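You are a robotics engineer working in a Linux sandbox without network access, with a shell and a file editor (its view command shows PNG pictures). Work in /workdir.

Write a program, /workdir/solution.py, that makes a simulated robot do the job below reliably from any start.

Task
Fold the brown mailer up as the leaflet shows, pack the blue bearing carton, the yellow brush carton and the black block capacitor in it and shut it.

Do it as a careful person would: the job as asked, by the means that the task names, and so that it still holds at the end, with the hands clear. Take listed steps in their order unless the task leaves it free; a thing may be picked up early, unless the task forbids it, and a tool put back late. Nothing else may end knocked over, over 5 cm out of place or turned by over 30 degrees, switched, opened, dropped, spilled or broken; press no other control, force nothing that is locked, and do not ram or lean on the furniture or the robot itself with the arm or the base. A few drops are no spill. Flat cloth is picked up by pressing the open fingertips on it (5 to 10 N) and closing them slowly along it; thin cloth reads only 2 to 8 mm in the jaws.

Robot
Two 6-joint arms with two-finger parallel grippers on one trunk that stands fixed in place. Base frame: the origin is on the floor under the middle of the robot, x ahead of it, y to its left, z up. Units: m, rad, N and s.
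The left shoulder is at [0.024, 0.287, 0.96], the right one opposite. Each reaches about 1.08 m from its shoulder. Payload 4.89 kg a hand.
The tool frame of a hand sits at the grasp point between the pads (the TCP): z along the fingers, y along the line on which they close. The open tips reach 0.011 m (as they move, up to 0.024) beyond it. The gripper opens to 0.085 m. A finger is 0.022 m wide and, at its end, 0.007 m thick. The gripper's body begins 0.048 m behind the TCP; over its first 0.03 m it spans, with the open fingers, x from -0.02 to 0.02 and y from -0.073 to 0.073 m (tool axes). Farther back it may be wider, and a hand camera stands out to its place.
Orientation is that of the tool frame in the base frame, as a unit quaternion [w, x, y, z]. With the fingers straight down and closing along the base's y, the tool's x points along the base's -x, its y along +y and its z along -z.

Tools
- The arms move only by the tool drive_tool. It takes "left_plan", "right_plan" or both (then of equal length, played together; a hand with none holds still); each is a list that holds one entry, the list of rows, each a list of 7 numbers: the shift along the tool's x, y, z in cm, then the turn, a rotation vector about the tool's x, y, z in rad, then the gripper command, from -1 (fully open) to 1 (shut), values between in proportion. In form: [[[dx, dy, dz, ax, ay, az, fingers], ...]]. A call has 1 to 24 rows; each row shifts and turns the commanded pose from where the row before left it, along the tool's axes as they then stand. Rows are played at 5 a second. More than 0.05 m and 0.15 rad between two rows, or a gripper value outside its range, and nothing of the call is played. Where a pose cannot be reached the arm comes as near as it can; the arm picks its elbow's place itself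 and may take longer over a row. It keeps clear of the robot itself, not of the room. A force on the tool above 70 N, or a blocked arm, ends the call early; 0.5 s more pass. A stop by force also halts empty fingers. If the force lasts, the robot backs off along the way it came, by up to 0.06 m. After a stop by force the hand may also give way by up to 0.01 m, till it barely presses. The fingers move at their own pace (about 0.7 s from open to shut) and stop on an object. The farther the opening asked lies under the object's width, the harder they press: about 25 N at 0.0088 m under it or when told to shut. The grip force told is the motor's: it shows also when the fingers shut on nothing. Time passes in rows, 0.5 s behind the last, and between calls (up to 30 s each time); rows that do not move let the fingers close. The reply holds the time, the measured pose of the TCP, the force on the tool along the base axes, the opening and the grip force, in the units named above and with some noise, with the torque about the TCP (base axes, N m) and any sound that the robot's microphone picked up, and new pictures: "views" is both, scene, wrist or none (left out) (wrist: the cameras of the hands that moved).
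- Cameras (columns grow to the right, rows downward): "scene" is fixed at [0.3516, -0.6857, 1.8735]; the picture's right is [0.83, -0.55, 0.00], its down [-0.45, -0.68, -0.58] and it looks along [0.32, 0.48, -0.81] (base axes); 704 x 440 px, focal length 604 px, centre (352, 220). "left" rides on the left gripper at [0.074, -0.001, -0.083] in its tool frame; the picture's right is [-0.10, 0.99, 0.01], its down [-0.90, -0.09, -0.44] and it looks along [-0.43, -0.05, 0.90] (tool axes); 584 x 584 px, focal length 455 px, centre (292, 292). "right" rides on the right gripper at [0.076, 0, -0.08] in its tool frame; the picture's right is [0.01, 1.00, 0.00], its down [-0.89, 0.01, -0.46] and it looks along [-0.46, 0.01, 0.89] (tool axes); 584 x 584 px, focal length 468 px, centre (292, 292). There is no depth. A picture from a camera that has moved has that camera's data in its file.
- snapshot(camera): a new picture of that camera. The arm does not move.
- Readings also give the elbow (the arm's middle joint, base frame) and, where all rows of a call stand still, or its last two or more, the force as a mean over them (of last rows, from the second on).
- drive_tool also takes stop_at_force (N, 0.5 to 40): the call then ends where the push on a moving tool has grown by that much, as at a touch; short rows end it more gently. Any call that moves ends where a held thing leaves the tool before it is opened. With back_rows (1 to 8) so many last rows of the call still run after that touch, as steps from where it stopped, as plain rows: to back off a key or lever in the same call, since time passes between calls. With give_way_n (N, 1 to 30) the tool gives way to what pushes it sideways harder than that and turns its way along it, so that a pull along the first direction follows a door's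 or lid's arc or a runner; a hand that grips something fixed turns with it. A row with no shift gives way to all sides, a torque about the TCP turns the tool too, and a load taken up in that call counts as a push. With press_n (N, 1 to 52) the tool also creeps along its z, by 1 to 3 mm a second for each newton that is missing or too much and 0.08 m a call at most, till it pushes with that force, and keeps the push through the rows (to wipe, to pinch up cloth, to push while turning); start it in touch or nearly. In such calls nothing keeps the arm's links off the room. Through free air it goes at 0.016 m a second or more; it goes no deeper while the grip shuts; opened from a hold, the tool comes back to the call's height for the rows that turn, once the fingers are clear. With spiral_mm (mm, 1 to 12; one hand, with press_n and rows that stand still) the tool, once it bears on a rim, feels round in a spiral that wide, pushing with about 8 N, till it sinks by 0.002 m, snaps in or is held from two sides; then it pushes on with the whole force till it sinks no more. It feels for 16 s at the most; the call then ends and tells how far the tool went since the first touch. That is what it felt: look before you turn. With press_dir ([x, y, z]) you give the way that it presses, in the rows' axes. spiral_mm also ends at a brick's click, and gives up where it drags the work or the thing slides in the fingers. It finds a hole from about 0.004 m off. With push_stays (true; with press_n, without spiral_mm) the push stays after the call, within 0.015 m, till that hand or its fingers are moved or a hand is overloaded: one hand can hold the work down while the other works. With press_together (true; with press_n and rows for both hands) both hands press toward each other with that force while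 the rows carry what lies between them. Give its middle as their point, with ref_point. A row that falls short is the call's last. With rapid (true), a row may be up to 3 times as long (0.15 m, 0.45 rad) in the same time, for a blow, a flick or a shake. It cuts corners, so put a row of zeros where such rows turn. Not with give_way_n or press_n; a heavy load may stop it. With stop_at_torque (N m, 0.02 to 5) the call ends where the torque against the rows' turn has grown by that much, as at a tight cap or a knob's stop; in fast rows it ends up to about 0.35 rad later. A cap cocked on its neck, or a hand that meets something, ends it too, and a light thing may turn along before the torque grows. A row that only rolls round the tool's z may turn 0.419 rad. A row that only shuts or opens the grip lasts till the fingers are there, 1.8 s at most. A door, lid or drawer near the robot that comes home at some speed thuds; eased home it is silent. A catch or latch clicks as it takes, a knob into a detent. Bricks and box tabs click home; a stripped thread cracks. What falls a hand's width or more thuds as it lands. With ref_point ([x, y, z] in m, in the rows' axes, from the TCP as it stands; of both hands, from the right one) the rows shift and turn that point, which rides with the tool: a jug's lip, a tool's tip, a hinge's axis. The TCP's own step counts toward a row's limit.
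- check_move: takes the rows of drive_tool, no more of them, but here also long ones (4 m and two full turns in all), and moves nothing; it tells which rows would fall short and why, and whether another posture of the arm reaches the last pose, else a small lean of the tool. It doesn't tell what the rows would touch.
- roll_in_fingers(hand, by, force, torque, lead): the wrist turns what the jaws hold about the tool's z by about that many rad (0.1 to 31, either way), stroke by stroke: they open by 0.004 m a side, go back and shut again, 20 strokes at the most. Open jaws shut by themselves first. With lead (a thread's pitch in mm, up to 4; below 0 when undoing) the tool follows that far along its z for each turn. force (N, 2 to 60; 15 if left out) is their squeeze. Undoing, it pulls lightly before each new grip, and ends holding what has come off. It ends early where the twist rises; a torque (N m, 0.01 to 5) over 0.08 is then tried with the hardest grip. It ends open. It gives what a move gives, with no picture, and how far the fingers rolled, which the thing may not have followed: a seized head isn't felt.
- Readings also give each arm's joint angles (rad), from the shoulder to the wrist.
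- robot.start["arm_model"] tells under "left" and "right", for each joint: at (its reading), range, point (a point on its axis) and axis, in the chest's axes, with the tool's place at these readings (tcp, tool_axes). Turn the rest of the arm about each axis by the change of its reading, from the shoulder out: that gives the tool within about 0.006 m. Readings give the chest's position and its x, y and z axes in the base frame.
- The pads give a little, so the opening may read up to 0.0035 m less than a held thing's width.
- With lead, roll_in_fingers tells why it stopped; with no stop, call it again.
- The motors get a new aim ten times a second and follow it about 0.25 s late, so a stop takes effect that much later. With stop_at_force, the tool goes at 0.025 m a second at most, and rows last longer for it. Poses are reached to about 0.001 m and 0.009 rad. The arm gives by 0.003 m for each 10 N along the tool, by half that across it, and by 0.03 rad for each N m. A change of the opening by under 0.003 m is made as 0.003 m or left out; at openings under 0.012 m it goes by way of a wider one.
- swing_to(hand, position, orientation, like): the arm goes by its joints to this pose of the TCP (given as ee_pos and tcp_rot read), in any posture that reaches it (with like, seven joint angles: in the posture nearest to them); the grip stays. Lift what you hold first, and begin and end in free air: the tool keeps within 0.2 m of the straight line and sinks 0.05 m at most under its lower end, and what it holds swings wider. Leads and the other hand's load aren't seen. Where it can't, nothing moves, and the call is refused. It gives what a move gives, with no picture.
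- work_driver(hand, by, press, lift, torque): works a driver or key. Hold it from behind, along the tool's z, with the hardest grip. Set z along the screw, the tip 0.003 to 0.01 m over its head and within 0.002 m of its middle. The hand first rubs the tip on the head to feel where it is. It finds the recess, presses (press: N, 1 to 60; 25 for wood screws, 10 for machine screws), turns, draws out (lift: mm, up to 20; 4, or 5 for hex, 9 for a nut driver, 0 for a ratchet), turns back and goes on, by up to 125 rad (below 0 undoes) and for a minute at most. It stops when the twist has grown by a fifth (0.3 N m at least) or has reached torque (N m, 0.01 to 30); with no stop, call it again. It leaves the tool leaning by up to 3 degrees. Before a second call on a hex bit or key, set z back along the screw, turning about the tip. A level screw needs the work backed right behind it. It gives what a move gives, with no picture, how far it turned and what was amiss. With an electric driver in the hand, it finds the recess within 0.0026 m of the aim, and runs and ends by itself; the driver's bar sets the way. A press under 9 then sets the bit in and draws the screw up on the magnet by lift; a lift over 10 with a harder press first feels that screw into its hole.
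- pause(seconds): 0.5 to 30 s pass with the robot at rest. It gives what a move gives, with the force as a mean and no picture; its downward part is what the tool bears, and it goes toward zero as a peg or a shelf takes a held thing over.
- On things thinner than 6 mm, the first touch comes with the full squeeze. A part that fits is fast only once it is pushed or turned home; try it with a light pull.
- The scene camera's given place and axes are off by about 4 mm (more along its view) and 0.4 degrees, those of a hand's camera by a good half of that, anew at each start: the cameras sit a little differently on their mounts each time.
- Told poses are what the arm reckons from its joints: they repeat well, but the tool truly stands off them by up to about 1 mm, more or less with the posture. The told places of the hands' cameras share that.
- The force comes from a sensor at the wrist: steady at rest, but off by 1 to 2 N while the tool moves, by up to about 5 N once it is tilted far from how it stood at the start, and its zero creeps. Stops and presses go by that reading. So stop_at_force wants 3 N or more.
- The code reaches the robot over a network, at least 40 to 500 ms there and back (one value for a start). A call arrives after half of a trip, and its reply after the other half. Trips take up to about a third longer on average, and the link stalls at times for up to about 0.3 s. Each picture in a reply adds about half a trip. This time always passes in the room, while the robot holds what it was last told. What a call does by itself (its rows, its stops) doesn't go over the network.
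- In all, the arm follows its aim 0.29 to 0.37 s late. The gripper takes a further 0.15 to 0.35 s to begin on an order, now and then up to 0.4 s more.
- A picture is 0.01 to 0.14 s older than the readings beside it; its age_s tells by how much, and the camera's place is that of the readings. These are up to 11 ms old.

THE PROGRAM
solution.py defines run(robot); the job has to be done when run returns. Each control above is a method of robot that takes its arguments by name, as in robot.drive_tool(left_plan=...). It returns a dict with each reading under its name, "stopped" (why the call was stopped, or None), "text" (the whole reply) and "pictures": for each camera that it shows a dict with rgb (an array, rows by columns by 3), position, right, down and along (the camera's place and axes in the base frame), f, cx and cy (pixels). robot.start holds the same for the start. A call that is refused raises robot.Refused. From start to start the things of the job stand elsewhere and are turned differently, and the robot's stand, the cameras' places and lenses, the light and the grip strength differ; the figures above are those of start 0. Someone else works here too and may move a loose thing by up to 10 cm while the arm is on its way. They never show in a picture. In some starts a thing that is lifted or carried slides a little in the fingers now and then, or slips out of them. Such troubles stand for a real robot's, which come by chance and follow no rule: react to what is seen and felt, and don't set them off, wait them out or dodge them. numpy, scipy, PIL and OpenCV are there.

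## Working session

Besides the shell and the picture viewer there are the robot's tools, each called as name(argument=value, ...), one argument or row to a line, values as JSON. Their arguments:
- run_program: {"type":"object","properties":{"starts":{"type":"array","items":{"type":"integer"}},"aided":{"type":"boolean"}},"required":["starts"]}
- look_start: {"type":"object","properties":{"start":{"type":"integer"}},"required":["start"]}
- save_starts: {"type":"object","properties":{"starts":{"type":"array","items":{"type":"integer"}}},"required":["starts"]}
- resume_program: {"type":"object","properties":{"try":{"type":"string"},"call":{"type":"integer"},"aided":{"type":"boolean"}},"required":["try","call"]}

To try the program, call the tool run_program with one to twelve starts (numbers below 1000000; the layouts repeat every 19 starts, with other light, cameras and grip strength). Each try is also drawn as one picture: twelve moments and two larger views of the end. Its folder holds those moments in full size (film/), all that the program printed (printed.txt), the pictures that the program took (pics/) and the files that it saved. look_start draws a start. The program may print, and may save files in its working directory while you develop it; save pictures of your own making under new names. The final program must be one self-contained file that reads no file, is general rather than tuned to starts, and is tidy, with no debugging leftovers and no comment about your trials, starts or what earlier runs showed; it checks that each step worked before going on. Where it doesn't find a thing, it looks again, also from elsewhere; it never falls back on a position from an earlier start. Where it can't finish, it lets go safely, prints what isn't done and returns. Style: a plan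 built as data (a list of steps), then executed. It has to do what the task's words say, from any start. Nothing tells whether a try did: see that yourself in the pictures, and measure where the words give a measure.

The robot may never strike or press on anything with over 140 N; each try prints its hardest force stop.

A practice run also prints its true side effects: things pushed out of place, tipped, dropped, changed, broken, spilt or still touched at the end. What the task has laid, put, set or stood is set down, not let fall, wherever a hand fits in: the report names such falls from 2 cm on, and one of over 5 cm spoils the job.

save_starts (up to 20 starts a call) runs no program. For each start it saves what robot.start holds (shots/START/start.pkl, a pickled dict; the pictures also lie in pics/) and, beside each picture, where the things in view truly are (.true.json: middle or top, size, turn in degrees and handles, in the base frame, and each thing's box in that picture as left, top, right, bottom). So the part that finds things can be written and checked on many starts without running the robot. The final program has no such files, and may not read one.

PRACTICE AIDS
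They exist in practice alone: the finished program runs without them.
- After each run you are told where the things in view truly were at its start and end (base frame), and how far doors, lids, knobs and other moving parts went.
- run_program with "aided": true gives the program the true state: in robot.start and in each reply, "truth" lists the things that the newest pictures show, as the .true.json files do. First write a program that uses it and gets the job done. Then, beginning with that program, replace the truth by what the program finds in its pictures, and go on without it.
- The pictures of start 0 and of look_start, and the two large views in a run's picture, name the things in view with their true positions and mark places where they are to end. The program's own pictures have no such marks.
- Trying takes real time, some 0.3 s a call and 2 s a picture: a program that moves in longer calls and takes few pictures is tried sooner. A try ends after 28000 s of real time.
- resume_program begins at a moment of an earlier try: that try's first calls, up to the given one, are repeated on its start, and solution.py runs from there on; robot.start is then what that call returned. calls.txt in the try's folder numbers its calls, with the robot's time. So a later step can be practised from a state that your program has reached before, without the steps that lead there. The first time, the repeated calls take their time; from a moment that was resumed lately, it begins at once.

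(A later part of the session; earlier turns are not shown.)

```bash
cd /workdir && wc -l dev/p*.py && cat /tmp/t.py
```

```text
Run 058 probe: fan = cylinder R~235 zc 1406; layout 9 corner (68,-457), rim normal (.6,.8) => 38 mm from axis; layout 3 rim face 54 mm from axis, normal (.57,.82) => try passing at j1=-35.
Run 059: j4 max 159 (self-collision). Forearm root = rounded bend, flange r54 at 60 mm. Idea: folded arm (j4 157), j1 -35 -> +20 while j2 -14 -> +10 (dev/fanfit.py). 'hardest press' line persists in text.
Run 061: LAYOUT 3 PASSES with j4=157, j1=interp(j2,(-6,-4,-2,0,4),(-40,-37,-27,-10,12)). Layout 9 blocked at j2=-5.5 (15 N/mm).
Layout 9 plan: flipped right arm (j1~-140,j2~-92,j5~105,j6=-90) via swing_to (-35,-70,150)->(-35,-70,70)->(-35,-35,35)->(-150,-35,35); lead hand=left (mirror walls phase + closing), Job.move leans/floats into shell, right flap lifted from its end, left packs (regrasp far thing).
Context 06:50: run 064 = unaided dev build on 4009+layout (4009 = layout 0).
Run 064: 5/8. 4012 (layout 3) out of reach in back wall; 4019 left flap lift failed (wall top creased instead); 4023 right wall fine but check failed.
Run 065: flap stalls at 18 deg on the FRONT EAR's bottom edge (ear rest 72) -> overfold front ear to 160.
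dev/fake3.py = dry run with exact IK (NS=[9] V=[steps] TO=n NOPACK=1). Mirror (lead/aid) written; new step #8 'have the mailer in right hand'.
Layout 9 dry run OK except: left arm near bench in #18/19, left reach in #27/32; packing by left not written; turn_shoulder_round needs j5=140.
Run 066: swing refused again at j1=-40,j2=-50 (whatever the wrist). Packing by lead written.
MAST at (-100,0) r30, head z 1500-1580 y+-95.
  164 dev/p1.py
  232 dev/p2.py
  166 dev/p3.py
  270 dev/p4.py
  799 dev/p5.py
   17 dev/pan.py
 1648 total
src=open('/workdir/dev/fake3.py').read().split('class Fake')[0];exec(src)
exec(open('/workdir/dev/fanfit2.py').read().split('t=np.radians')[0].split('linewidth=220)')[1])
sd=fan([68,-457,1406,235,-37,-5])
MAST=np.array([(-100,0,z,32) for z in range(900,1560,20)]+[(x,y,1545,45) for x in(-80,-40) for y in(-60,0,60)],float)
L=[balls(np.delete(np.degrees(shot(3011+19*k)[0]['left_joint angles']),2),1,85) for k in range(10)]
stops=((-40,-22,0,150,128,90,0),(-15, -75, 0, 135, 140, 90, 0), (-15, -70, 0, 70, 110, 90, 0), (-15, -28, 0, 28, 90, 60, 0),(-15, -28, 0, 28, 90, -60, 0), (-150, -28, 0, 28, 105, -90, 0), BACKHANDED_REST)
for a,b in zip(stops,stops[1:]):
    o=[]
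    for q in np.linspace(a,b,21)[1:]:
        B=balls(np.delete(q,2),-1,85);o.append(((sd(B[:,:3])-B[:,3]).min(),kin.gap(B,MAST),min(kin.gap(B,l) for l in L),kin.gap(B[:22],B[-18:]),(B[:,0]-B[:,3]).min(),-(B[:,2]+B[:,3]).max()))
    print(b,'fan,mast,left,self,xmin,-zmax',np.min(o,0),ik.fk(np.delete(b,2))[:3,3])
```

```bash
cd /workdir && sed -n 1,520p dev/p5.py
```

```text
# ---------------------------------------------------------------- moves that several steps share

WORK_AREA = shift(750, 0, 730)    # the middle of the space in which the blank is searched for
NEAREST = 612                     # closer than this, a hand on the front wall meets the trunk
LOOKOUT = (-15, 145, 195), (12, 8, 60), OPEN
HIGH_LOOKOUT = (-15, 115, 250), (6, 5, 70), OPEN
ROOM_FOR_FLAP = 275               # from the board to the mailer's middle, with the right flap spread out
ROOM_FOR_WING = 155               # the same once the right wall stands
WELL_SEEN = 130                   # points of the outline that must be found


def station(job, back, left, yaw=0):
    """A place for the mailer, measured from the table's front edge and from the board."""
    frame = job.table @ standing(back, left, 0, yaw)
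    frame[0, 3] = max(frame[0, 3], NEAREST)
    return frame


def carry(job, goal):
    """Slide the mailer over the table; both hands go with it."""
    motion = goal @ inv(job.mailer.frame)
    job.mailer = job.mailer._replace(frame=goal)
    job.move({hand: [moved(hand.aim, motion)] for hand in job.hands}, step=10, twist=.05)


def locate(job, *hands, measure=()):
    """Update the mailer's place, and measure the named folds, from the scene camera and these hands'."""
    for elsewhere in ((0, 0, 0), (-15, -15, 35), (15, 35, 0)):
        if any(elsewhere):
            job.move({hand: [hand.by(*elsewhere)] for hand in hands})
        views = job.look(*hands)
        mailer = track(views, job.mailer, measure, job.holds_mailer)
        if agreement(views, mailer) >= WELL_SEEN:
            job.mailer = mailer
            return
    raise Trouble('the mailer cannot be seen')


def inspect(hand, *measure, lookout=LOOKOUT):
    """Draw a free hand back and look at the mailer from there."""
    hand.move(hand.at(*lookout))
    locate(hand.job, hand, measure=measure)


def press_down(job, spots, depth):
    """Press fingertips on flat card, by aiming this much deeper than its face."""
    job.move({hand: [hand.above(40, *spot), hand.above(7, *spot)] for hand, spot in spots.items()}, step=30)
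    pressed = {}
    for hand, spot in spots.items():
        frame, width = hand.above(CARD - depth, *spot)
        pressed[hand] = [Pose(shift(*-.12 * depth * hand.outward(frame[:3, 3]), 0) @ frame, width)]
    job.move(pressed, step=4)


def ease_off(hand, height):
    hand.move(hand.by(0, 0, height, hand.aim.width and min(OPEN, hand.aim.width + 6)), step=4)


def draw_back(hand):
    hand.move(Pose(hand.aim.frame @ shift(0, 0, -90), hand.aim.width), step=10)


def front_wall(job, fold, pitch=0):
    """A frame on the front crease with z up the wall, for the base pitched about its back crease."""
    return (job.mailer.frame @ shift(WALL_CREASE, 0, CORE) @ turn(0, pitch, 0)
            @ shift(-2 * WALL_CREASE, 0, 0) @ turn(0, fold - 90, 0))


def astride_front(hand, fold, height, width, out=66, lean=8):
    return hand.at((0, out, height), (0, lean, 90), width, frame=front_wall(hand.job, fold))


def swing(hand, stops, **options):
    """Take the gripped front wall through these pairs of its own fold and the base's pitch."""
    job = hand.job
    grasp = inv(front_wall(job, *hand.swung)) @ hand.aim.frame
    hand.swung = stops[-1]
    job.mailer = job.mailer.folded({'front': stops[-1][0]})
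    hand.move(*(Pose(front_wall(job, *stop) @ grasp, 0) for stop in stops), **options)


def close_on_front(hand, fold, **options):
    hand.move(Pose(hand.aim.frame @ shift(0, 0, finger_reach(hand.aim.width) - finger_reach(0)), 0), **options)
    hand.swung = fold, 0
    hand.job.mailer = hand.job.mailer.folded({'front': fold})
    hand.holds = 'mailer' if 1.5 < hand.width < 5 else None


def let_go_of_front(hand, *way):
    hand.holds = None
    hand.jaws(30)
    hand.move(*(hand.by(*step) for step in way or ((0, 6, 40), (-10, 30, 70))), step=15)


# ---------------------------------------------------------------- getting the arms to the table

BACKHANDED_REST = -165, -85, 0, 70, 165, -90, 15    # joint angles


def thread_elbow(hand):
    """With the arm folded, feel the elbow's way round the inner side of the shoulder; tell whether it got by."""
    def folded(lift, swivel=None, bend=157):
        swivel = np.interp(lift, (-6, -4, -2, 0, 4), (-40, -37, -27, -10, 12)) if swivel is None else swivel
        return Pose(hand.posed((swivel, lift, 0, bend, bend + lift, 90, 0)), OPEN)

    hand.move(folded(-22, hand.joints[0], 150), folded(-22, bend=150), folded(-9), step=15)
    try:
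        for lift in np.arange(-9, 3, .15):
            hand.move(folded(lift))
    except Blocked:
        hand.move(folded(-22, bend=150), step=15)
        return False
    hand.move(folded(10), folded(15, 15, 100), step=15)
    return True


def turn_shoulder_round(hand):
    """Raise the forearm behind the shoulder, and bring the elbow forward between the shoulder and the mast."""
    stops = (hand.joints, (-15, -75, 0, 135, 140, 90, 0), (-15, -70, 0, 70, 110, 90, 0), (-15, -28, 0, 28, 90, 60, 0),
             (-15, -28, 0, 28, 90, -60, 0), (-150, -28, 0, 28, 105, -90, 0), BACKHANDED_REST)
    for start, end in zip(stops, stops[1:]):
        for joints in np.linspace(start, end, 6)[1:]:
            hand.swing(joints)


def bring_elbows_forward(job):
    """An arm that is drawn far back has something standing beside it, which its elbow has to get past."""
    for hand in job.hands:
        if hand.joints[1] < -15 and not thread_elbow(hand):
            turn_shoulder_round(hand)
            job.lead, job.aid = hand.other, hand
    return not job.lead.backhanded


# ---------------------------------------------------------------- finding the work

def find_blank(job):
    if job.mailer:
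        job.move({hand: [Pose(shift(40, 50 * hand.side, 30) @ hand.aim.frame, OPEN)] for hand in job.hands})
    views = job.look(*job.hands)
    roughly = search(views, Mailer(WORK_AREA, FLAT), 320, 48, 10)
    job.mailer = refine(views, roughly, height_doubt=30, calibrate=True)
    for view in views:
        learn_tints(view, job.mailer)
    return agreement(views, job.mailer) >= 2 * WELL_SEEN


def feel_table(job):
    left, right = job.hands
    spot = (55, 0), (10, 0, 0), 0
    right.move(right.at((-60, 260, 250), (0, 0, 0), OPEN, frame=shift(*job.mailer.frame[:3, 3])), step=20)
    left.move(left.above(100, *spot), left.above(18, *spot))
    touched = left.move(left.above(-12, *spot), step=1, touch=4)
    error = left.frame[2, 3] - left.above(CARD, *spot).frame[2, 3]
    job.mailer = job.mailer.moved(0, 0, error, 0)
    left.move(left.by(0, 0, 60))
    return touched


def survey(job):
    """See the blank from four places, which also tells how the cameras truly sit; then map the table."""
    left, right = job.hands
    centre = shift(*job.mailer.frame[:3, 3])
    rounds = []
    for u, outs, z, lean in ((30, (130, 170), 180, (5, 0, 80)), (-85, (110, 200), 260, (0, 0, 0))):
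        job.move({hand: [hand.at((u, out, z), lean, OPEN, frame=centre)] for hand, out in zip(job.hands, outs)})
        rounds.append(job.look(left, right))
    views = sum(rounds, [])
    job.mailer = refine(views, track(rounds[-1], job.mailer), calibrate=True)
    for view in rounds[-1]:
        learn_tints(view, job.mailer)
    edge = find_table_edge(rounds[-1][1:], job.mailer)
    board = None if edge is None else find_board_edge(rounds[-1][2], job.mailer, edge)
    if board is None or min(agreement([view], job.mailer) for seen in rounds for view in seen[1:]) < WELL_SEEN / 2:
        return False
    job.table = edge @ shift(0, board, 0)
    return True


# ---------------------------------------------------------------- front and back walls

def slide_to_edge(job):
    """Slide the blank until its front wall sticks out over the table's edge; one hand stays on it."""
    lead, aid = job.lead, job.aid
    spots = {aid: ((8, 15), (10, 0, 0), 70), lead: ((8, 160), (10, 8, 45), 0)}
    job.move({hand: [hand.above(90, *spot)] for hand, spot in spots.items()}, step=25)
    locate(job, *job.hands)
    press_down(job, spots, 6)
    carry(job, station(job, 62, ROOM_FOR_FLAP))
    ease_off(lead, 20)
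    inspect(lead)
    place = inv(job.table) @ job.mailer.frame
    return 25 < apply(place, (0, 66 * lead.side, 0))[0] < 80 and place[1, 3] > ROOM_FOR_FLAP - 20


def grip_front_wall(job):
    hand = job.lead
    aside = astride_front(hand, 25, 90, 80, out=150)
    hand.move(Pose(shift(0, 0, 80) @ aside.frame, 80), astride_front(hand, 25, 82, 80))
    hand.move(astride_front(hand, 25, 45, 80), step=8)
    close_on_front(hand, 25, step=6)
    return bool(hand.holds)


def fold_back_wall(job):
    """With the lid held down, swing the base up and over, which sets the back wall's crease."""
    lead, aid = job.lead, job.aid
    ease_off(aid, 30)
    aid.move(aid.at((110, 130, 170), *LOOKOUT[1:]))
    far = norm((station(job, -15, ROOM_FOR_FLAP - 15)[:3, 3] - lead.shoulder)[:2])
    carry(job, station(job, -15, ROOM_FOR_FLAP - 15, lead.side * np.interp(far, (720, 800), (10, 24))))
    locate(job, aid)
    press_down(job, {aid: ((222, 45), (8, 20, 45), 0)}, 9)
    swing(lead, [(max(0, 25 - pitch), pitch) for pitch in range(3, 124, 3)])
    job.wait(8)
    swing(lead, [(0, pitch) for pitch in range(116, 67, -4)])
    ease_off(aid, 20)
    aid.move(aid.at((200, 100, 130), (8, 15, 30)), aid.at((120, 230, 170), (15, 0, 10)),
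             aid.at((-20, 230, 170), (15, 0, 10)))
    swing(lead, [(68 - pitch, pitch) for pitch in range(64, -1, -4)] + [(80, 0)])
    job.mailer = job.mailer.folded({'back': 62})
    aid.move(aid.at(*LOOKOUT))
    carry(job, station(job, 75, ROOM_FOR_FLAP, 22 if aid.backhanded else 0))
    inspect(aid, 'back')
    return job.mailer.folds['back'] > 50


def fold_front_wall(job):
    swing(job.lead, [(fold, 0) for fold in range(84, 117, 4)])
    job.wait(6)
    swing(job.lead, [(fold, 0) for fold in range(110, 89, -5)])
    inspect(job.aid)
    return job.lead.grips_something


def take_front_wall(job, side):
    """This hand grips the upright front wall, and the other one, if it held it, lets go."""
    hand = job.hand(side)
    if hand.holds:
        return True
    if not hand.other.holds:
        inspect(hand)
    hand.move(astride_front(hand, 90, 115, 30, out=82), astride_front(hand, 90, 85, 30, out=72))
    hand.move(astride_front(hand, 90, 45, 30), step=10)
    close_on_front(hand, 90)
    idle = hand.other if hand.holds else hand
    if idle is hand or idle.holds:
        let_go_of_front(idle)
    inspect(idle)
    return bool(hand.holds)


def shift_tray(job, side, left):
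    """This hand, which holds the tray, slides it to this distance from the board."""
    carry(job, station(job, 80, left))
    expected = job.mailer.frame
    inspect(job.hand(side).other)
    return distance(job.mailer.frame, expected) < 12


# ---------------------------------------------------------------- ears and side walls

def fold_back_ear(job, side):
    hand, ear = job.hand(side), f'{side} back ear'
    slope = job.mailer.folds['back']

    def at(ahead, out, spin, up_wall, lift=0):
        u, z = up_wall * cos(slope) - ahead * sin(slope), up_wall * sin(slope) + ahead * cos(slope)
        return hand.at((WALL_CREASE + u, EAR_CREASE + out, z + lift), (slope - 48, 10, spin), 0, (0, 0, -8))

    sweep = [(3, 40, 22, 30), (13, 32, 10, 28), (21, 21, 0, 21), (31, 14, 0, 15), (35, 7, 0, 11), (34, -2, 0, 9),
             (30, -8, 0, 9)]
    hand.jaws(0)
    hand.move(at(20, 62, 30, 31, 55), at(0, 62, 30, 31), step=25)
    hand.move(at(-9, 49, 30, 34), at(-7, 44, 30, 33), step=4)
    hand.move(*(at(*stop) for stop in sweep), step=6)
    job.wait(2)
    hand.move(*(at(*stop) for stop in sweep[-2:2:-1]), at(33, 30, 0, 25), at(45, 34, 0, 25, 55), step=10)
    job.mailer = job.mailer.folded({ear: 75})
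    inspect(hand, ear)
    return job.mailer.folds[ear] > 55


def fold_front_ear(job, side):
    """Overfold the ear till it stays square, since its lower edge would otherwise pin the side flap down."""
    hand, ear = job.hand(side), f'{side} front ear'

    def at(fold, lift=0):
        along = np.interp(fold, (0, 60, 110, 140, 160), (34, 28, 25, 27, 24))
        behind = CORE + FINGER_HALF_WIDTH * abs(cos(fold)) + 13 * abs(sin(fold))
        u, out = along * sin(fold) - behind * cos(fold), along * cos(fold) + behind * sin(fold)
        return hand.at((u - WALL_CREASE, EAR_CREASE + out, 42 + lift), (0, 10, 0), 0, (0, 0, -8))

    hand.jaws(0)
    hand.move(at(-12, 55), at(-12), step=20)
    hand.move(*map(at, range(0, 161, 10)))
    job.wait(4)
    hand.move(*map(at, range(145, 60, -15)), at(60, 60))
    job.mailer = job.mailer.folded({ear: 85})
    inspect(hand, ear)
    return job.mailer.folds[ear] > 65


def lift_side_flap(job, side):
    """Tip the tray to get a finger under the side flap, and bend the flap up until it stays off the table."""
    hand, flap = job.hand(side), f'{side} outer'
    lean, radius = ((0, 40, 0), 136) if hand.backhanded else ((40, 0, 90), 125)    # from its end, or from the front

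    def at(u, out, z):
        return hand.at((u, out, z), lean, 0, (0, -TIP_THICKNESS, 0))

    def beside(away, z):
        return at(-22 - away * sin(lean[2]), SIDE_CREASE + radius - 1 + away * cos(lean[2]), z)

    def under(fold):
        return at(-22, SIDE_CREASE + radius * cos(fold) + 11.8 * sin(fold), CORE + radius * sin(fold) - 18 * cos(fold))

    def on_front_wall(lift):
        return hand.at((-WALL_CREASE, 72, CORE + HEIGHT + lift), (0, 8, 50))

    hand.jaws(0)
    hand.move(hand.at((-50, 200, 110), np.multiply(lean, .7)), beside(48, 40))
    swing(hand.other, [(90, pitch) for pitch in range(5, 26, 5)], step=6)
    hand.move(beside(33, 15), beside(0, 15), step=8)
    swing(hand.other, [(90, pitch) for pitch in (20, 15, 10, 5, -.5)], step=6)
    hand.move(*map(under, range(15, 96, 5)), step=6)
    job.wait(3)
    hand.move(*map(under, range(85, 24, -10)))
    job.mailer = job.mailer.folded({flap: 37})
    hand.move(beside(55, 38), beside(58, 110), hand.at((-75, 150, 130), (lean[0] / 2, 0, 70)), on_front_wall(30))
    hand.move(on_front_wall(-1), on_front_wall(10), step=5)    # sets the tray level, should it have tilted in the grip
    hand.move(on_front_wall(70))
    inspect(hand, flap)
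    return job.mailer.folds[flap] > 30


def roll_side_wall(job, side):
    """Stand the flap up, roll its inner half over the ears and down, and pinch it until its tab clicks in."""
    hand = job.hand(side)
    clicks = job.clicks

    def inner_finger(out, z, width=62, lean=10):
        return hand.at((0, out, z), (0, lean, 0), width, (0, width / 2 + 3.5, -9.5))

    def rolling(angle, radius):
        return inner_finger(SIDE_CREASE + radius * cos(angle) + 10.9 * sin(angle),
                            CORE + HEIGHT + radius * sin(angle) - 10.9 * cos(angle))

    def astride(out, z, width):
        return hand.at((0, out, z), (0, 0, 0), width)

    hand.move(hand.at((-5, 235, 170), (5, 0, 10), 62), inner_finger(250, 125, lean=5), inner_finger(245, 85))
    hand.move(*(inner_finger(SIDE_CREASE + 147 * cos(fold) + 7, CORE + 147 * sin(fold) - 13)
                for fold in range(35, 91, 5)), step=15)
    hand.move(*map(rolling, range(100, 181, 10), np.linspace(63, 53, 9)))
    hand.move(inner_finger(45, 70), inner_finger(45, 55), inner_finger(50, 45, 54), step=5)
    hand.move(inner_finger(62, 40, 37, 8), astride(85, 20, 31), astride(85, 11, 31), step=4)
    hand.move(*(astride(100 - width / 2, 15.5 - width / 6, width) for width in np.repeat(range(27, 11, -3), 3)),
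              step=3)
    hand.move(astride(95, 13, 0))
    thickness = hand.width
    hand.jaws(20)
    hand.move(hand.by(0, 0, 80), step=10)
    hand.move(hand.at((0, 92, 90), (5, 0, 0)))
    hand.move(hand.at((0, 92, 67), (5, 0, 0)), step=3)
    hand.move(hand.by(0, 0, 50))
    job.mailer = job.mailer.folded({f'{side} {part}': 90
                                    for part in ('outer', 'rim', 'inner', 'front ear', 'back ear')})
    inspect(hand, f'{side} outer')
    return job.clicks > clicks and thickness < 11.5 and job.mailer.folds[f'{side} outer'] > 70


def set_tray_free(job, side):
    hand = job.hand(side)
    let_go_of_front(hand)
    inspect(hand, 'front')
    return job.mailer.folds['front'] > 80


# ---------------------------------------------------------------- packing
# The board lies on the right, so poses are given as for the right hand, whichever hand takes them up.

GRIP_HEIGHT = 6.5       # of the fingertips over a thing's underside
WRIST_REACH = 905       # from the shoulder; for things beyond it the hand leans outward
WRIST_TO_TIPS = 265
MOST_PITCH = 15         # of a hand that still fits between the tray's front and back walls
END_TILT = 22           # keeps the knuckles clear of the side wall at the tray's ends
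END_SLOT = 52           # |v| of a thing at one of the tray's ends
OVERVIEWS = (((0, 60, 260), (10, 0, 0)), ((190, 50, 260), (5, 0, 85)), ((110, -20, 250), (5, -10, 0)),
             ((110, -90, 280), (0, 0, 50)))


def over_block(hand, block, height, width):
    """The pose with the jaws across a block and the tips this far over its underside."""
    yaw = bearing(block.frame[:2, 0])
    yaw = (yaw + 35) % 90 - 35 if block.length - block.width < 5 else (yaw + 70) % 180 - 70
    away = block.frame[:2, 3] - hand.shoulder[:2]
    beyond = norm(away) - WRIST_REACH + (height + 45) ** 2 / 1600
    lean = np.degrees(np.arcsin(np.clip(beyond / WRIST_TO_TIPS, 0, .6)))
    outward = np.array([cos(bearing(away) - yaw), sin(bearing(away) - yaw)])
    favoured = outward * (4, 1)    # leaning along the block keeps both fingertips at one height
    along, across = lean * favoured / (favoured @ outward)
    pose = hand.at((0, 0, height + lean / 12), (along, -hand.side * across, 0), block.width,
                   frame=standing(*block.frame[:3, 3], yaw))
    return pose._replace(width=width)


def hover_over(hand, colour):
    """Find the thing and bring the hand over it; returns it as seen from there, or None if it has gone."""
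    job = hand.job
    for place, lean in OVERVIEWS:
        hand.move(job.right.at(place, lean, OPEN, frame=job.table))
        block = find_thing(job.view(hand), colour, job.table)
        if block:
            hand.move(over_block(hand, block, 200, OPEN), over_block(hand, block, 95, OPEN))
            view = job.view(hand)
            block = fit_block(view, block.frame, colour)
            return block if block.clarity > CLEAR / 2 and colour_of(view, block) in (colour, None) else None
    raise Trouble(f'the {colour} thing cannot be found')


def offset_in_jaws(hand, block):
    """How far the middle of the gripped block lies ahead of the fingertips."""
    tips = standing(*apply(hand.frame, (0, 0, finger_reach(hand.width))), bearing(hand.frame[:2, 1]) - 90)
    offset, _, clarity = fit_span(hand.job.view(hand), tips @ shift(0, 0, -GRIP_HEIGHT), block.length, block.width, 30)
    return offset if clarity > CLEAR / 2 else 0


def pick(hand, block):
    """Grip the block low by the middle of its long sides and lift it; tells whether that worked."""
    def at(height, width):
        return over_block(hand, block, height, width)

    def squeezes(width):
        hand.move(at(GRIP_HEIGHT, width), step=4)
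        hand.job.wait(.5)
        return hand.width > width + 3

    loose = block.width + 14
    hand.jaws(loose)
    hand.move(at(28, loose), step=20)
    if not hand.move(at(GRIP_HEIGHT, loose), step=3, touch=5):
        if any(squeezes(block.width - less) for less in (4.5, 8, 11.5)) and abs(offset_in_jaws(hand, block)) < 10:
            hand.holds = 'thing'
            hand.move(at(32, hand.aim.width), step=8)
            return True
        hand.jaws(loose)
    hand.move(at(150, loose), step=20)
    return False


def release(hand, width):
    hand.holds = None
    hand.jaws(width)
    hand.job.wait(.5)


def set_on_table(hand):
    hand.move(hand.by(0, 0, -60), step=3, touch=4)
    release(hand, hand.width + 14)
    draw_back(hand)


def set_in_tray(hand, block, pitch):
    """Lift the thing over the side wall and set it down where there is room: at an end, else in the middle."""
    job = hand.job
    width, tight, offset = hand.width, hand.aim.width, np.clip(offset_in_jaws(hand, block), -14, 14)
    end = max((1, -1, 0), key=lambda slot: min([40, *(abs(slot * END_SLOT - v) for v in job.packed)]))
    toward = end or 1

    def level(out, z, opening=tight):
        return job.right.at((2 - offset, out, z), (pitch, 0, 0), opening)

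    def inside(height, tilt, inset, opening=tight):
        """The thing's lower edge that faces the tray's middle is at this height over the floor."""
        edge = toward * (36 - inset if end else -width / 2)
        frame = job.mailer.frame @ shift(2 - offset, edge, CARD + height) @ turn(end * tilt * END_TILT, 0, 0)
        pose = job.right.at((0, -toward * width / 2, GRIP_HEIGHT), (pitch, 0, 0), width, frame=frame)
        return pose._replace(width=opening)

    hand.move(level(175, 92), level(0, 92), step=20)
    hand.move(inside(50, .6, 4), step=12)
    if not hand.move(inside(15, 1, 0), step=5, touch=5):
        hand.move(inside(-2, 1, 0), step=2, touch=4)
    release(hand, width + 7)
    hand.move(inside(18, 1, 2, width + 7), inside(55, .6, 8, width + 7), level(0, 105, width + 7), step=10)


def lies_in_tray(hand, colour):
    """Look for the thing in the tray, and note where it lies."""
    job = hand.job
    floor = job.mailer.frame @ shift(0, 0, CARD)
    for place in ((25, 0, 130), (25, 30, 160), (25, -30, 160)):
        hand.move(hand.at(place, (0, 0, 0), OPEN))
        view = job.view(hand)
        for block in find_blocks(view, colour, floor, (-28, 28), (-78, 78)):
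            v = apply(inv(floor), block.frame[:3, 3])[1]
            if colour_of(view, block) in (colour, None) and all(abs(v - other) > 20 for other in job.packed):
                job.packed.append(v)
                return True
    return False


def pack(job, colour):
    """One hand fetches the thing; the other watches the tray, unless it has to keep off the board."""
    lead, aid = job.lead, job.aid
    if aid.backhanded:
        inspect(lead)
    aid.move(Pose(aid.posed(BACKHANDED_REST), OPEN) if aid.backhanded else aid.at(*LOOKOUT))
    block = hover_over(lead, colour)
    if not block or not pick(lead, block):
        return False
    pitch = -np.degrees(np.arcsin(lead.aim.frame[2, 0]))
    way = [job.right.at((-15, out, 45), (pitch, 0, 0), lead.aim.width) for out in (245, 220, 180)]
    if abs(pitch) > MOST_PITCH:    # it has to be taken anew, from where the hand need not lean
        lead.move(*way[:2], step=20)
        set_on_table(lead)
        return False
```

```bash
cd /workdir && sed -n 520,800p dev/p5.py
```

```text
        return False
    lead.move(*way, step=20)
    if not aid.backhanded:
        locate(job, aid)
        aid.move(aid.at((-60, 260, 200), (15, 0, 30), OPEN))
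    try:
        set_in_tray(lead, block, pitch)
    except Slipped:
        draw_back(lead)
    packed = lies_in_tray(lead, colour)
    lead.move(lead.at((-10, 60, 170), (0, 0, 0), OPEN), lead.at((-10, 220, 220), (0, 0, 30), OPEN))
    return packed


# ---------------------------------------------------------------- shutting

SHUT = 85    # the least that the cameras read for a lid that is down


def centre_tray(job):
    return job.aid.backhanded or shift_tray(job, 'aid', ROOM_FOR_WING + 30)


def stand_lid_up(job):
    """Draw the lid forward by its top edge; the back ears then hold it upright in the side walls."""
    hand = job.lead
    slope = job.mailer.folds['back']

    def behind_edge(fold, lift=0):
        return hand.at((WALL_CREASE + CORE + 214.5 * cos(fold), 58, CORE + 214.5 * sin(fold) + lift),
                       (10, 8, 90), 56, (0, -28, -17))

    hand.move(hand.at((0, 150, 225), (10, 8, 70), 56), behind_edge(80, 45), behind_edge(slope - 4, 40),
              behind_edge(slope - 4))
    hand.move(*map(behind_edge, np.linspace(slope, 95, 16)))
    hand.move(behind_edge(86), step=5)
    hand.move(behind_edge(86, 45))
    job.mailer = job.mailer.folded({'back': 90})
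    inspect(hand, 'back', lookout=HIGH_LOOKOUT)
    return job.mailer.folds['back'] > 85


def fold_wing(job, side):
    hand = job.hand(side)
    wing = f'{hand.name} wing'

    def at(fold, along, lift=0):
        behind = CORE + FINGER_HALF_WIDTH * abs(cos(fold)) + 11 * abs(sin(fold))
        u, out = behind * cos(fold) - along * sin(fold), behind * sin(fold) + along * cos(fold)
        lean = 25, np.interp(fold, (60, 130), (10, 22)), 0
        return hand.at((39.5 + u, WING_CREASE + out, 113 + lift), lean, 0, (0, 0, -6))

    hand.jaws(0)
    hand.move(hand.at((35, 160, 225), (15, 10, 45)), at(-12, 55, 50), at(-12, 52), step=25)
    hand.move(*(at(fold, np.interp(fold, (0, 60, 100, 160), (52, 42, 38, 42))) for fold in range(0, 161, 10)))
    job.wait(5)
    hand.move(*(at(fold, 38) for fold in range(150, 69, -15)), at(70, 42, 60), at(70, 42, 115))
    job.mailer = job.mailer.folded({wing: 90})
    inspect(hand, wing, lookout=HIGH_LOOKOUT)
    return job.mailer.folds[wing] > 80


def take_front_beside_wing(job):
    """The lead hand takes over the front wall, upright and inside of its folded wing."""
    lead, aid = job.lead, job.aid
    if aid.holds:
        let_go_of_front(aid)
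    inspect(aid, lookout=HIGH_LOOKOUT)
    lead.move(lead.at((-70, 115, 230), (0, 0, 80), 30), lead.at((-70, 55, 150), (0, 0, 90), 30),
              astride_front(lead, 90, 115, 30, 55, 0), astride_front(lead, 90, 85, 30, 55, 0))
    lead.move(astride_front(lead, 90, 45, 30, 55, 0), step=10)
    close_on_front(lead, 90)
    if not lead.holds:
        let_go_of_front(lead, (0, 0, 40), (-40, 0, 60))
    locate(job, aid)
    return bool(lead.holds)


def hold_side_wall(job):
    """The lead hand leaves the front wall, and the other one pins the tray down by its side wall."""
    lead, aid = job.lead, job.aid

    def on_rim(out, z):
        return aid.at((0, out, z), (0, 25, 90), 54, (-FINGER_HALF_WIDTH, 0, 0))

    if lead.holds:
        carry(job, aid.way_into_reach(on_rim(93, 63)) @ job.mailer.frame)
        let_go_of_front(lead, (0, 0, 40), (-40, 0, 60), (-40, 60, 110))
        lead.move(lead.at((-60, 115, 240), (0, 0, 80), 30), lead.at(*HIGH_LOOKOUT))
    aid.move(aid.at(*HIGH_LOOKOUT))
    locate(job, *job.hands)
    aid.move(aid.at((-10, 160, 240), (10, 10, 60), 54), aid.at((0, 150, 150), (5, 20, 80), 54),
             on_rim(110, 110), on_rim(92, 84))
    free = aid.reading('contact_force')[2]
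    aid.move(on_rim(93, 63), step=3)
    return aid.reading('contact_force')[2] - free > 8


def on_tuck(lid, slant, along, off=0):
    """(u, z) of a point on the tuck flap, for the lid's and the flap's angles from upright."""
    return (np.array([WALL_CREASE - LID_DEPTH * sin(lid), CORE + HEIGHT + LID_DEPTH * cos(lid)])
            + along * np.array([-sin(slant), cos(slant)]) + off * np.array([cos(slant), sin(slant)]))


def bend_tuck(job):
    """Grip the tuck flap and lean it forward, which starts its crease."""
    hand = job.lead

    def gripping(lid, slant, along, width=0):
        u, z = on_tuck(lid, slant, along)
        return hand.at((u, 10, z), (slant, 0, 90), width)

    hand.move(hand.at((40, 10, 240), (0, 0, 90), 40))
    hand.move(hand.at((40, 10, 188), (0, 0, 90), 40))
    hand.jaws(0)
    hand.move(*(gripping(min(5, slant / 4), slant, 36) for slant in range(5, 61, 5)))
    job.wait(2)
    hand.move(*(gripping(2, slant, 36) for slant in (50, 40, 32)))
    hand.jaws(40)
    hand.move(gripping(2, 32, 85, 40), gripping(2, 25, 105, 40))
    job.mailer = job.mailer.folded({'lid': 2, 'tuck': 27})
    inspect(hand, 'tuck', lookout=HIGH_LOOKOUT)
    return job.mailer.folds['tuck'] > 18


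def crease_tuck(job):
    """Push the flap down by its edge, so that it stays bent but keeps the spring that holds the lid shut."""
    hand = job.lead
    start = job.mailer.folds['back'] - 90 + job.mailer.folds['lid'] + job.mailer.folds['tuck']

    def on_edge(lid, slant, lift=0):
        u, z = on_tuck(lid, slant, TUCK_DEPTH, CORE) + (14, lift) if slant < 90 else on_tuck(lid, slant, 50, CORE)
        return hand.at((u, 10, z), (0, 0, 0), 0, (-FINGER_HALF_WIDTH, 0, 0))

    hand.jaws(0)
    hand.move(on_edge(2, start, 30), on_edge(2, start, 8))
    hand.move(*(on_edge(np.interp(slant, (start, start + 20), (2, 6)), slant) for slant in np.linspace(start, 125, 25)),
              *(on_edge(4, slant) for slant in range(115, 50, -10)), hand.at((10, 10, 200), (0, 0, 0)))
    job.mailer = job.mailer.folded({'lid': 3, 'tuck': 60})
    inspect(hand, 'tuck', lookout=HIGH_LOOKOUT)
    return job.mailer.folds['tuck'] > 48


def shut_lid(job):
    """Pinch flap and lid into a tent, turn it till the flap is behind the front wall, and press the lid home."""
    hand = job.lead

    def between(front, rear):
        (u, z), gap = (front + rear) / 2, rear - front
        return hand.at((u, 10, z), (bearing(gap), 0, 90), norm(gap))

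    def on_lid(lid, back):
        return on_tuck(lid, lid, -back, CORE)

    def level(lid, slant, along, spare):
        front = on_tuck(lid, slant, along, CORE)
        return between(front, np.array([on_tuck(lid, 0, 0)[0] + spare, front[1]]))

    def tent(lid, tuck=125, back=34):
        return between(on_tuck(lid, lid + tuck, 40, CORE), on_lid(lid, back))

    def pushing(lid, lean, width):
        return between(on_lid(lid, 34) - width * np.array([cos(lean), sin(lean)]), on_lid(lid, 34))

    hand.move(hand.at((20, 10, 220), (0, 0, 90), 50), level(4, 50, 50, 14))
    hand.move(level(5, 70, 44, 10), level(5, 90, 42, 8), level(7, 110, 42, 5), step=5)
    hand.move(tent(12, 114, 24), tent(18, 122, 30), tent(25), step=4)
    hand.move(*map(tent, range(28, 47, 3)), step=4)
    hand.move(*map(tent, range(49, 59, 3)), step=4)
    hand.move(pushing(63, 22, 42), pushing(70, 12, 44), pushing(78, 4, 44), pushing(86, -3, 42),
              pushing(94, -5, 40), step=3)
    hand.move(pushing(104, -5, 40), step=3)
    job.wait(10)
    hand.move(hand.by(0, 0, 40, 46), step=2)
    job.mailer = job.mailer.folded({'lid': 90, 'tuck': 90, 'left wing': 90, 'right wing': 90})
    inspect(hand, 'lid', 'tuck')
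    return job.mailer.folds['lid'] > 65 and job.mailer.folds['lid'] + job.mailer.folds['tuck'] > 165


def press_lid_home(job):
    """Press the lid down by its front edge if it has sprung back."""
    hand = job.lead
    if job.mailer.folds['lid'] < SHUT:
        hand.move(*(hand.at((-15, 10, z), (0, 0, 90)) for z in (160, 105)))
        hand.move(hand.at((-15, 10, HEIGHT - 2), (0, 0, 90)), step=2)
        job.wait(15)
        ease_off(hand, 30)
        inspect(hand, 'lid')
    return job.mailer.folds['lid'] >= SHUT


def clear_hands(job):
    ease_off(job.aid, 25)
    job.aid.move(job.aid.by(0, 20, 30), job.aid.at(*LOOKOUT))
    job.wait(5)
    locate(job, *job.hands, measure=('lid',))
    return job.mailer.folds['lid'] >= SHUT


# ---------------------------------------------------------------- the plan

# An action returns whether what it then saw and felt shows that it worked.
Step = namedtuple('Step', 'text action arguments tries')

PLAN = [
    Step('bring the elbows forward', bring_elbows_forward, (), 1),
    Step('find the flat mailer', find_blank, (), 3),
    Step('feel the height of the table', feel_table, (), 3),
    Step('survey the table', survey, (), 3),
    Step('slide the front wall over the edge', slide_to_edge, (), 4),
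    Step('grip the front wall', grip_front_wall, (), 1),
    Step('fold up the back wall', fold_back_wall, (), 1),
    Step('fold up the front wall', fold_front_wall, (), 1),
    Step('have the mailer in the right hand', take_front_wall, ('right',), 3),
    Step('fold in the left back ear', fold_back_ear, ('left',), 3),
    Step('fold in the left front ear', fold_front_ear, ('left',), 3),
    Step('pass the mailer to the left hand', take_front_wall, ('left',), 3),
    Step('fold in the right back ear', fold_back_ear, ('right',), 3),
    Step('fold in the right front ear', fold_front_ear, ('right',), 3),
    Step('lift the right side flap', lift_side_flap, ('right',), 3),
    Step('roll the right side wall in', roll_side_wall, ('right',), 1),
    Step('make room at the left', shift_tray, ('left', ROOM_FOR_WING), 2),
    Step('pass the mailer to the right hand', take_front_wall, ('right',), 3),
    Step('lift the left side flap', lift_side_flap, ('left',), 3),
    Step('roll the left side wall in', roll_side_wall, ('left',), 1),
    Step('make room beside the board', shift_tray, ('right', ROOM_FOR_FLAP), 2),
    Step('let the tray stand by itself', set_tray_free, ('right',), 1),
    Step('pack the yellow brush carton', pack, ('yellow',), 5),
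    Step('pack the black block capacitor', pack, ('black',), 5),
    Step('pack the blue bearing carton', pack, ('blue',), 5),
    Step('take the tray by its front wall', take_front_wall, ('aid',), 3),
    Step('bring the tray between the hands', centre_tray, (), 2),
    Step('stand the lid up', stand_lid_up, (), 3),
    Step('fold in the first wing', fold_wing, ('lead',), 3),
    Step('take the tray in the other hand', take_front_beside_wing, (), 3),
    Step('fold in the second wing', fold_wing, ('aid',), 3),
    Step('hold the tray by its side wall', hold_side_wall, (), 1),
    Step('bend the tuck flap', bend_tuck, (), 2),
    Step('crease the tuck flap', crease_tuck, (), 3),
    Step('shut the lid', shut_lid, (), 1),
    Step('press the lid home', press_lid_home, (), 2),
    Step('take the hands away', clear_hands, (), 1),
]


def perform(job, step):
    for _ in range(step.tries):
        try:
            if step.action(job, *step.arguments):
                return
        except Slipped:
            continue
    raise Trouble('its check failed')


def let_go(job):
    """Set down what is carried, open the hands and draw them back from the work."""
    for hand in job.hands:
        try:
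            if hand.holds == 'thing':
                hand.move(hand.by(0, 0, -120), step=3, touch=5)
            hand.holds = None
            if hand.aim.width < OPEN:
                hand.jaws(min(OPEN, hand.width + 10))
                draw_back(hand)
        except (Trouble, Slipped, job.robot.Refused) as why:
            print(f'The {hand.name} hand could not draw back: {why}')


def run(robot):
    job = Job(robot)
    for number, step in enumerate(PLAN):
        try:
            perform(job, step)
        except (Trouble, robot.Refused) as why:
            let_go(job)
            print(f'Stopped at "{step.text}": {why}.')
            print('Not done:', '; '.join(rest.text for rest in PLAN[number:]))
            return
    print('The mailer is folded, packed and shut.')
```

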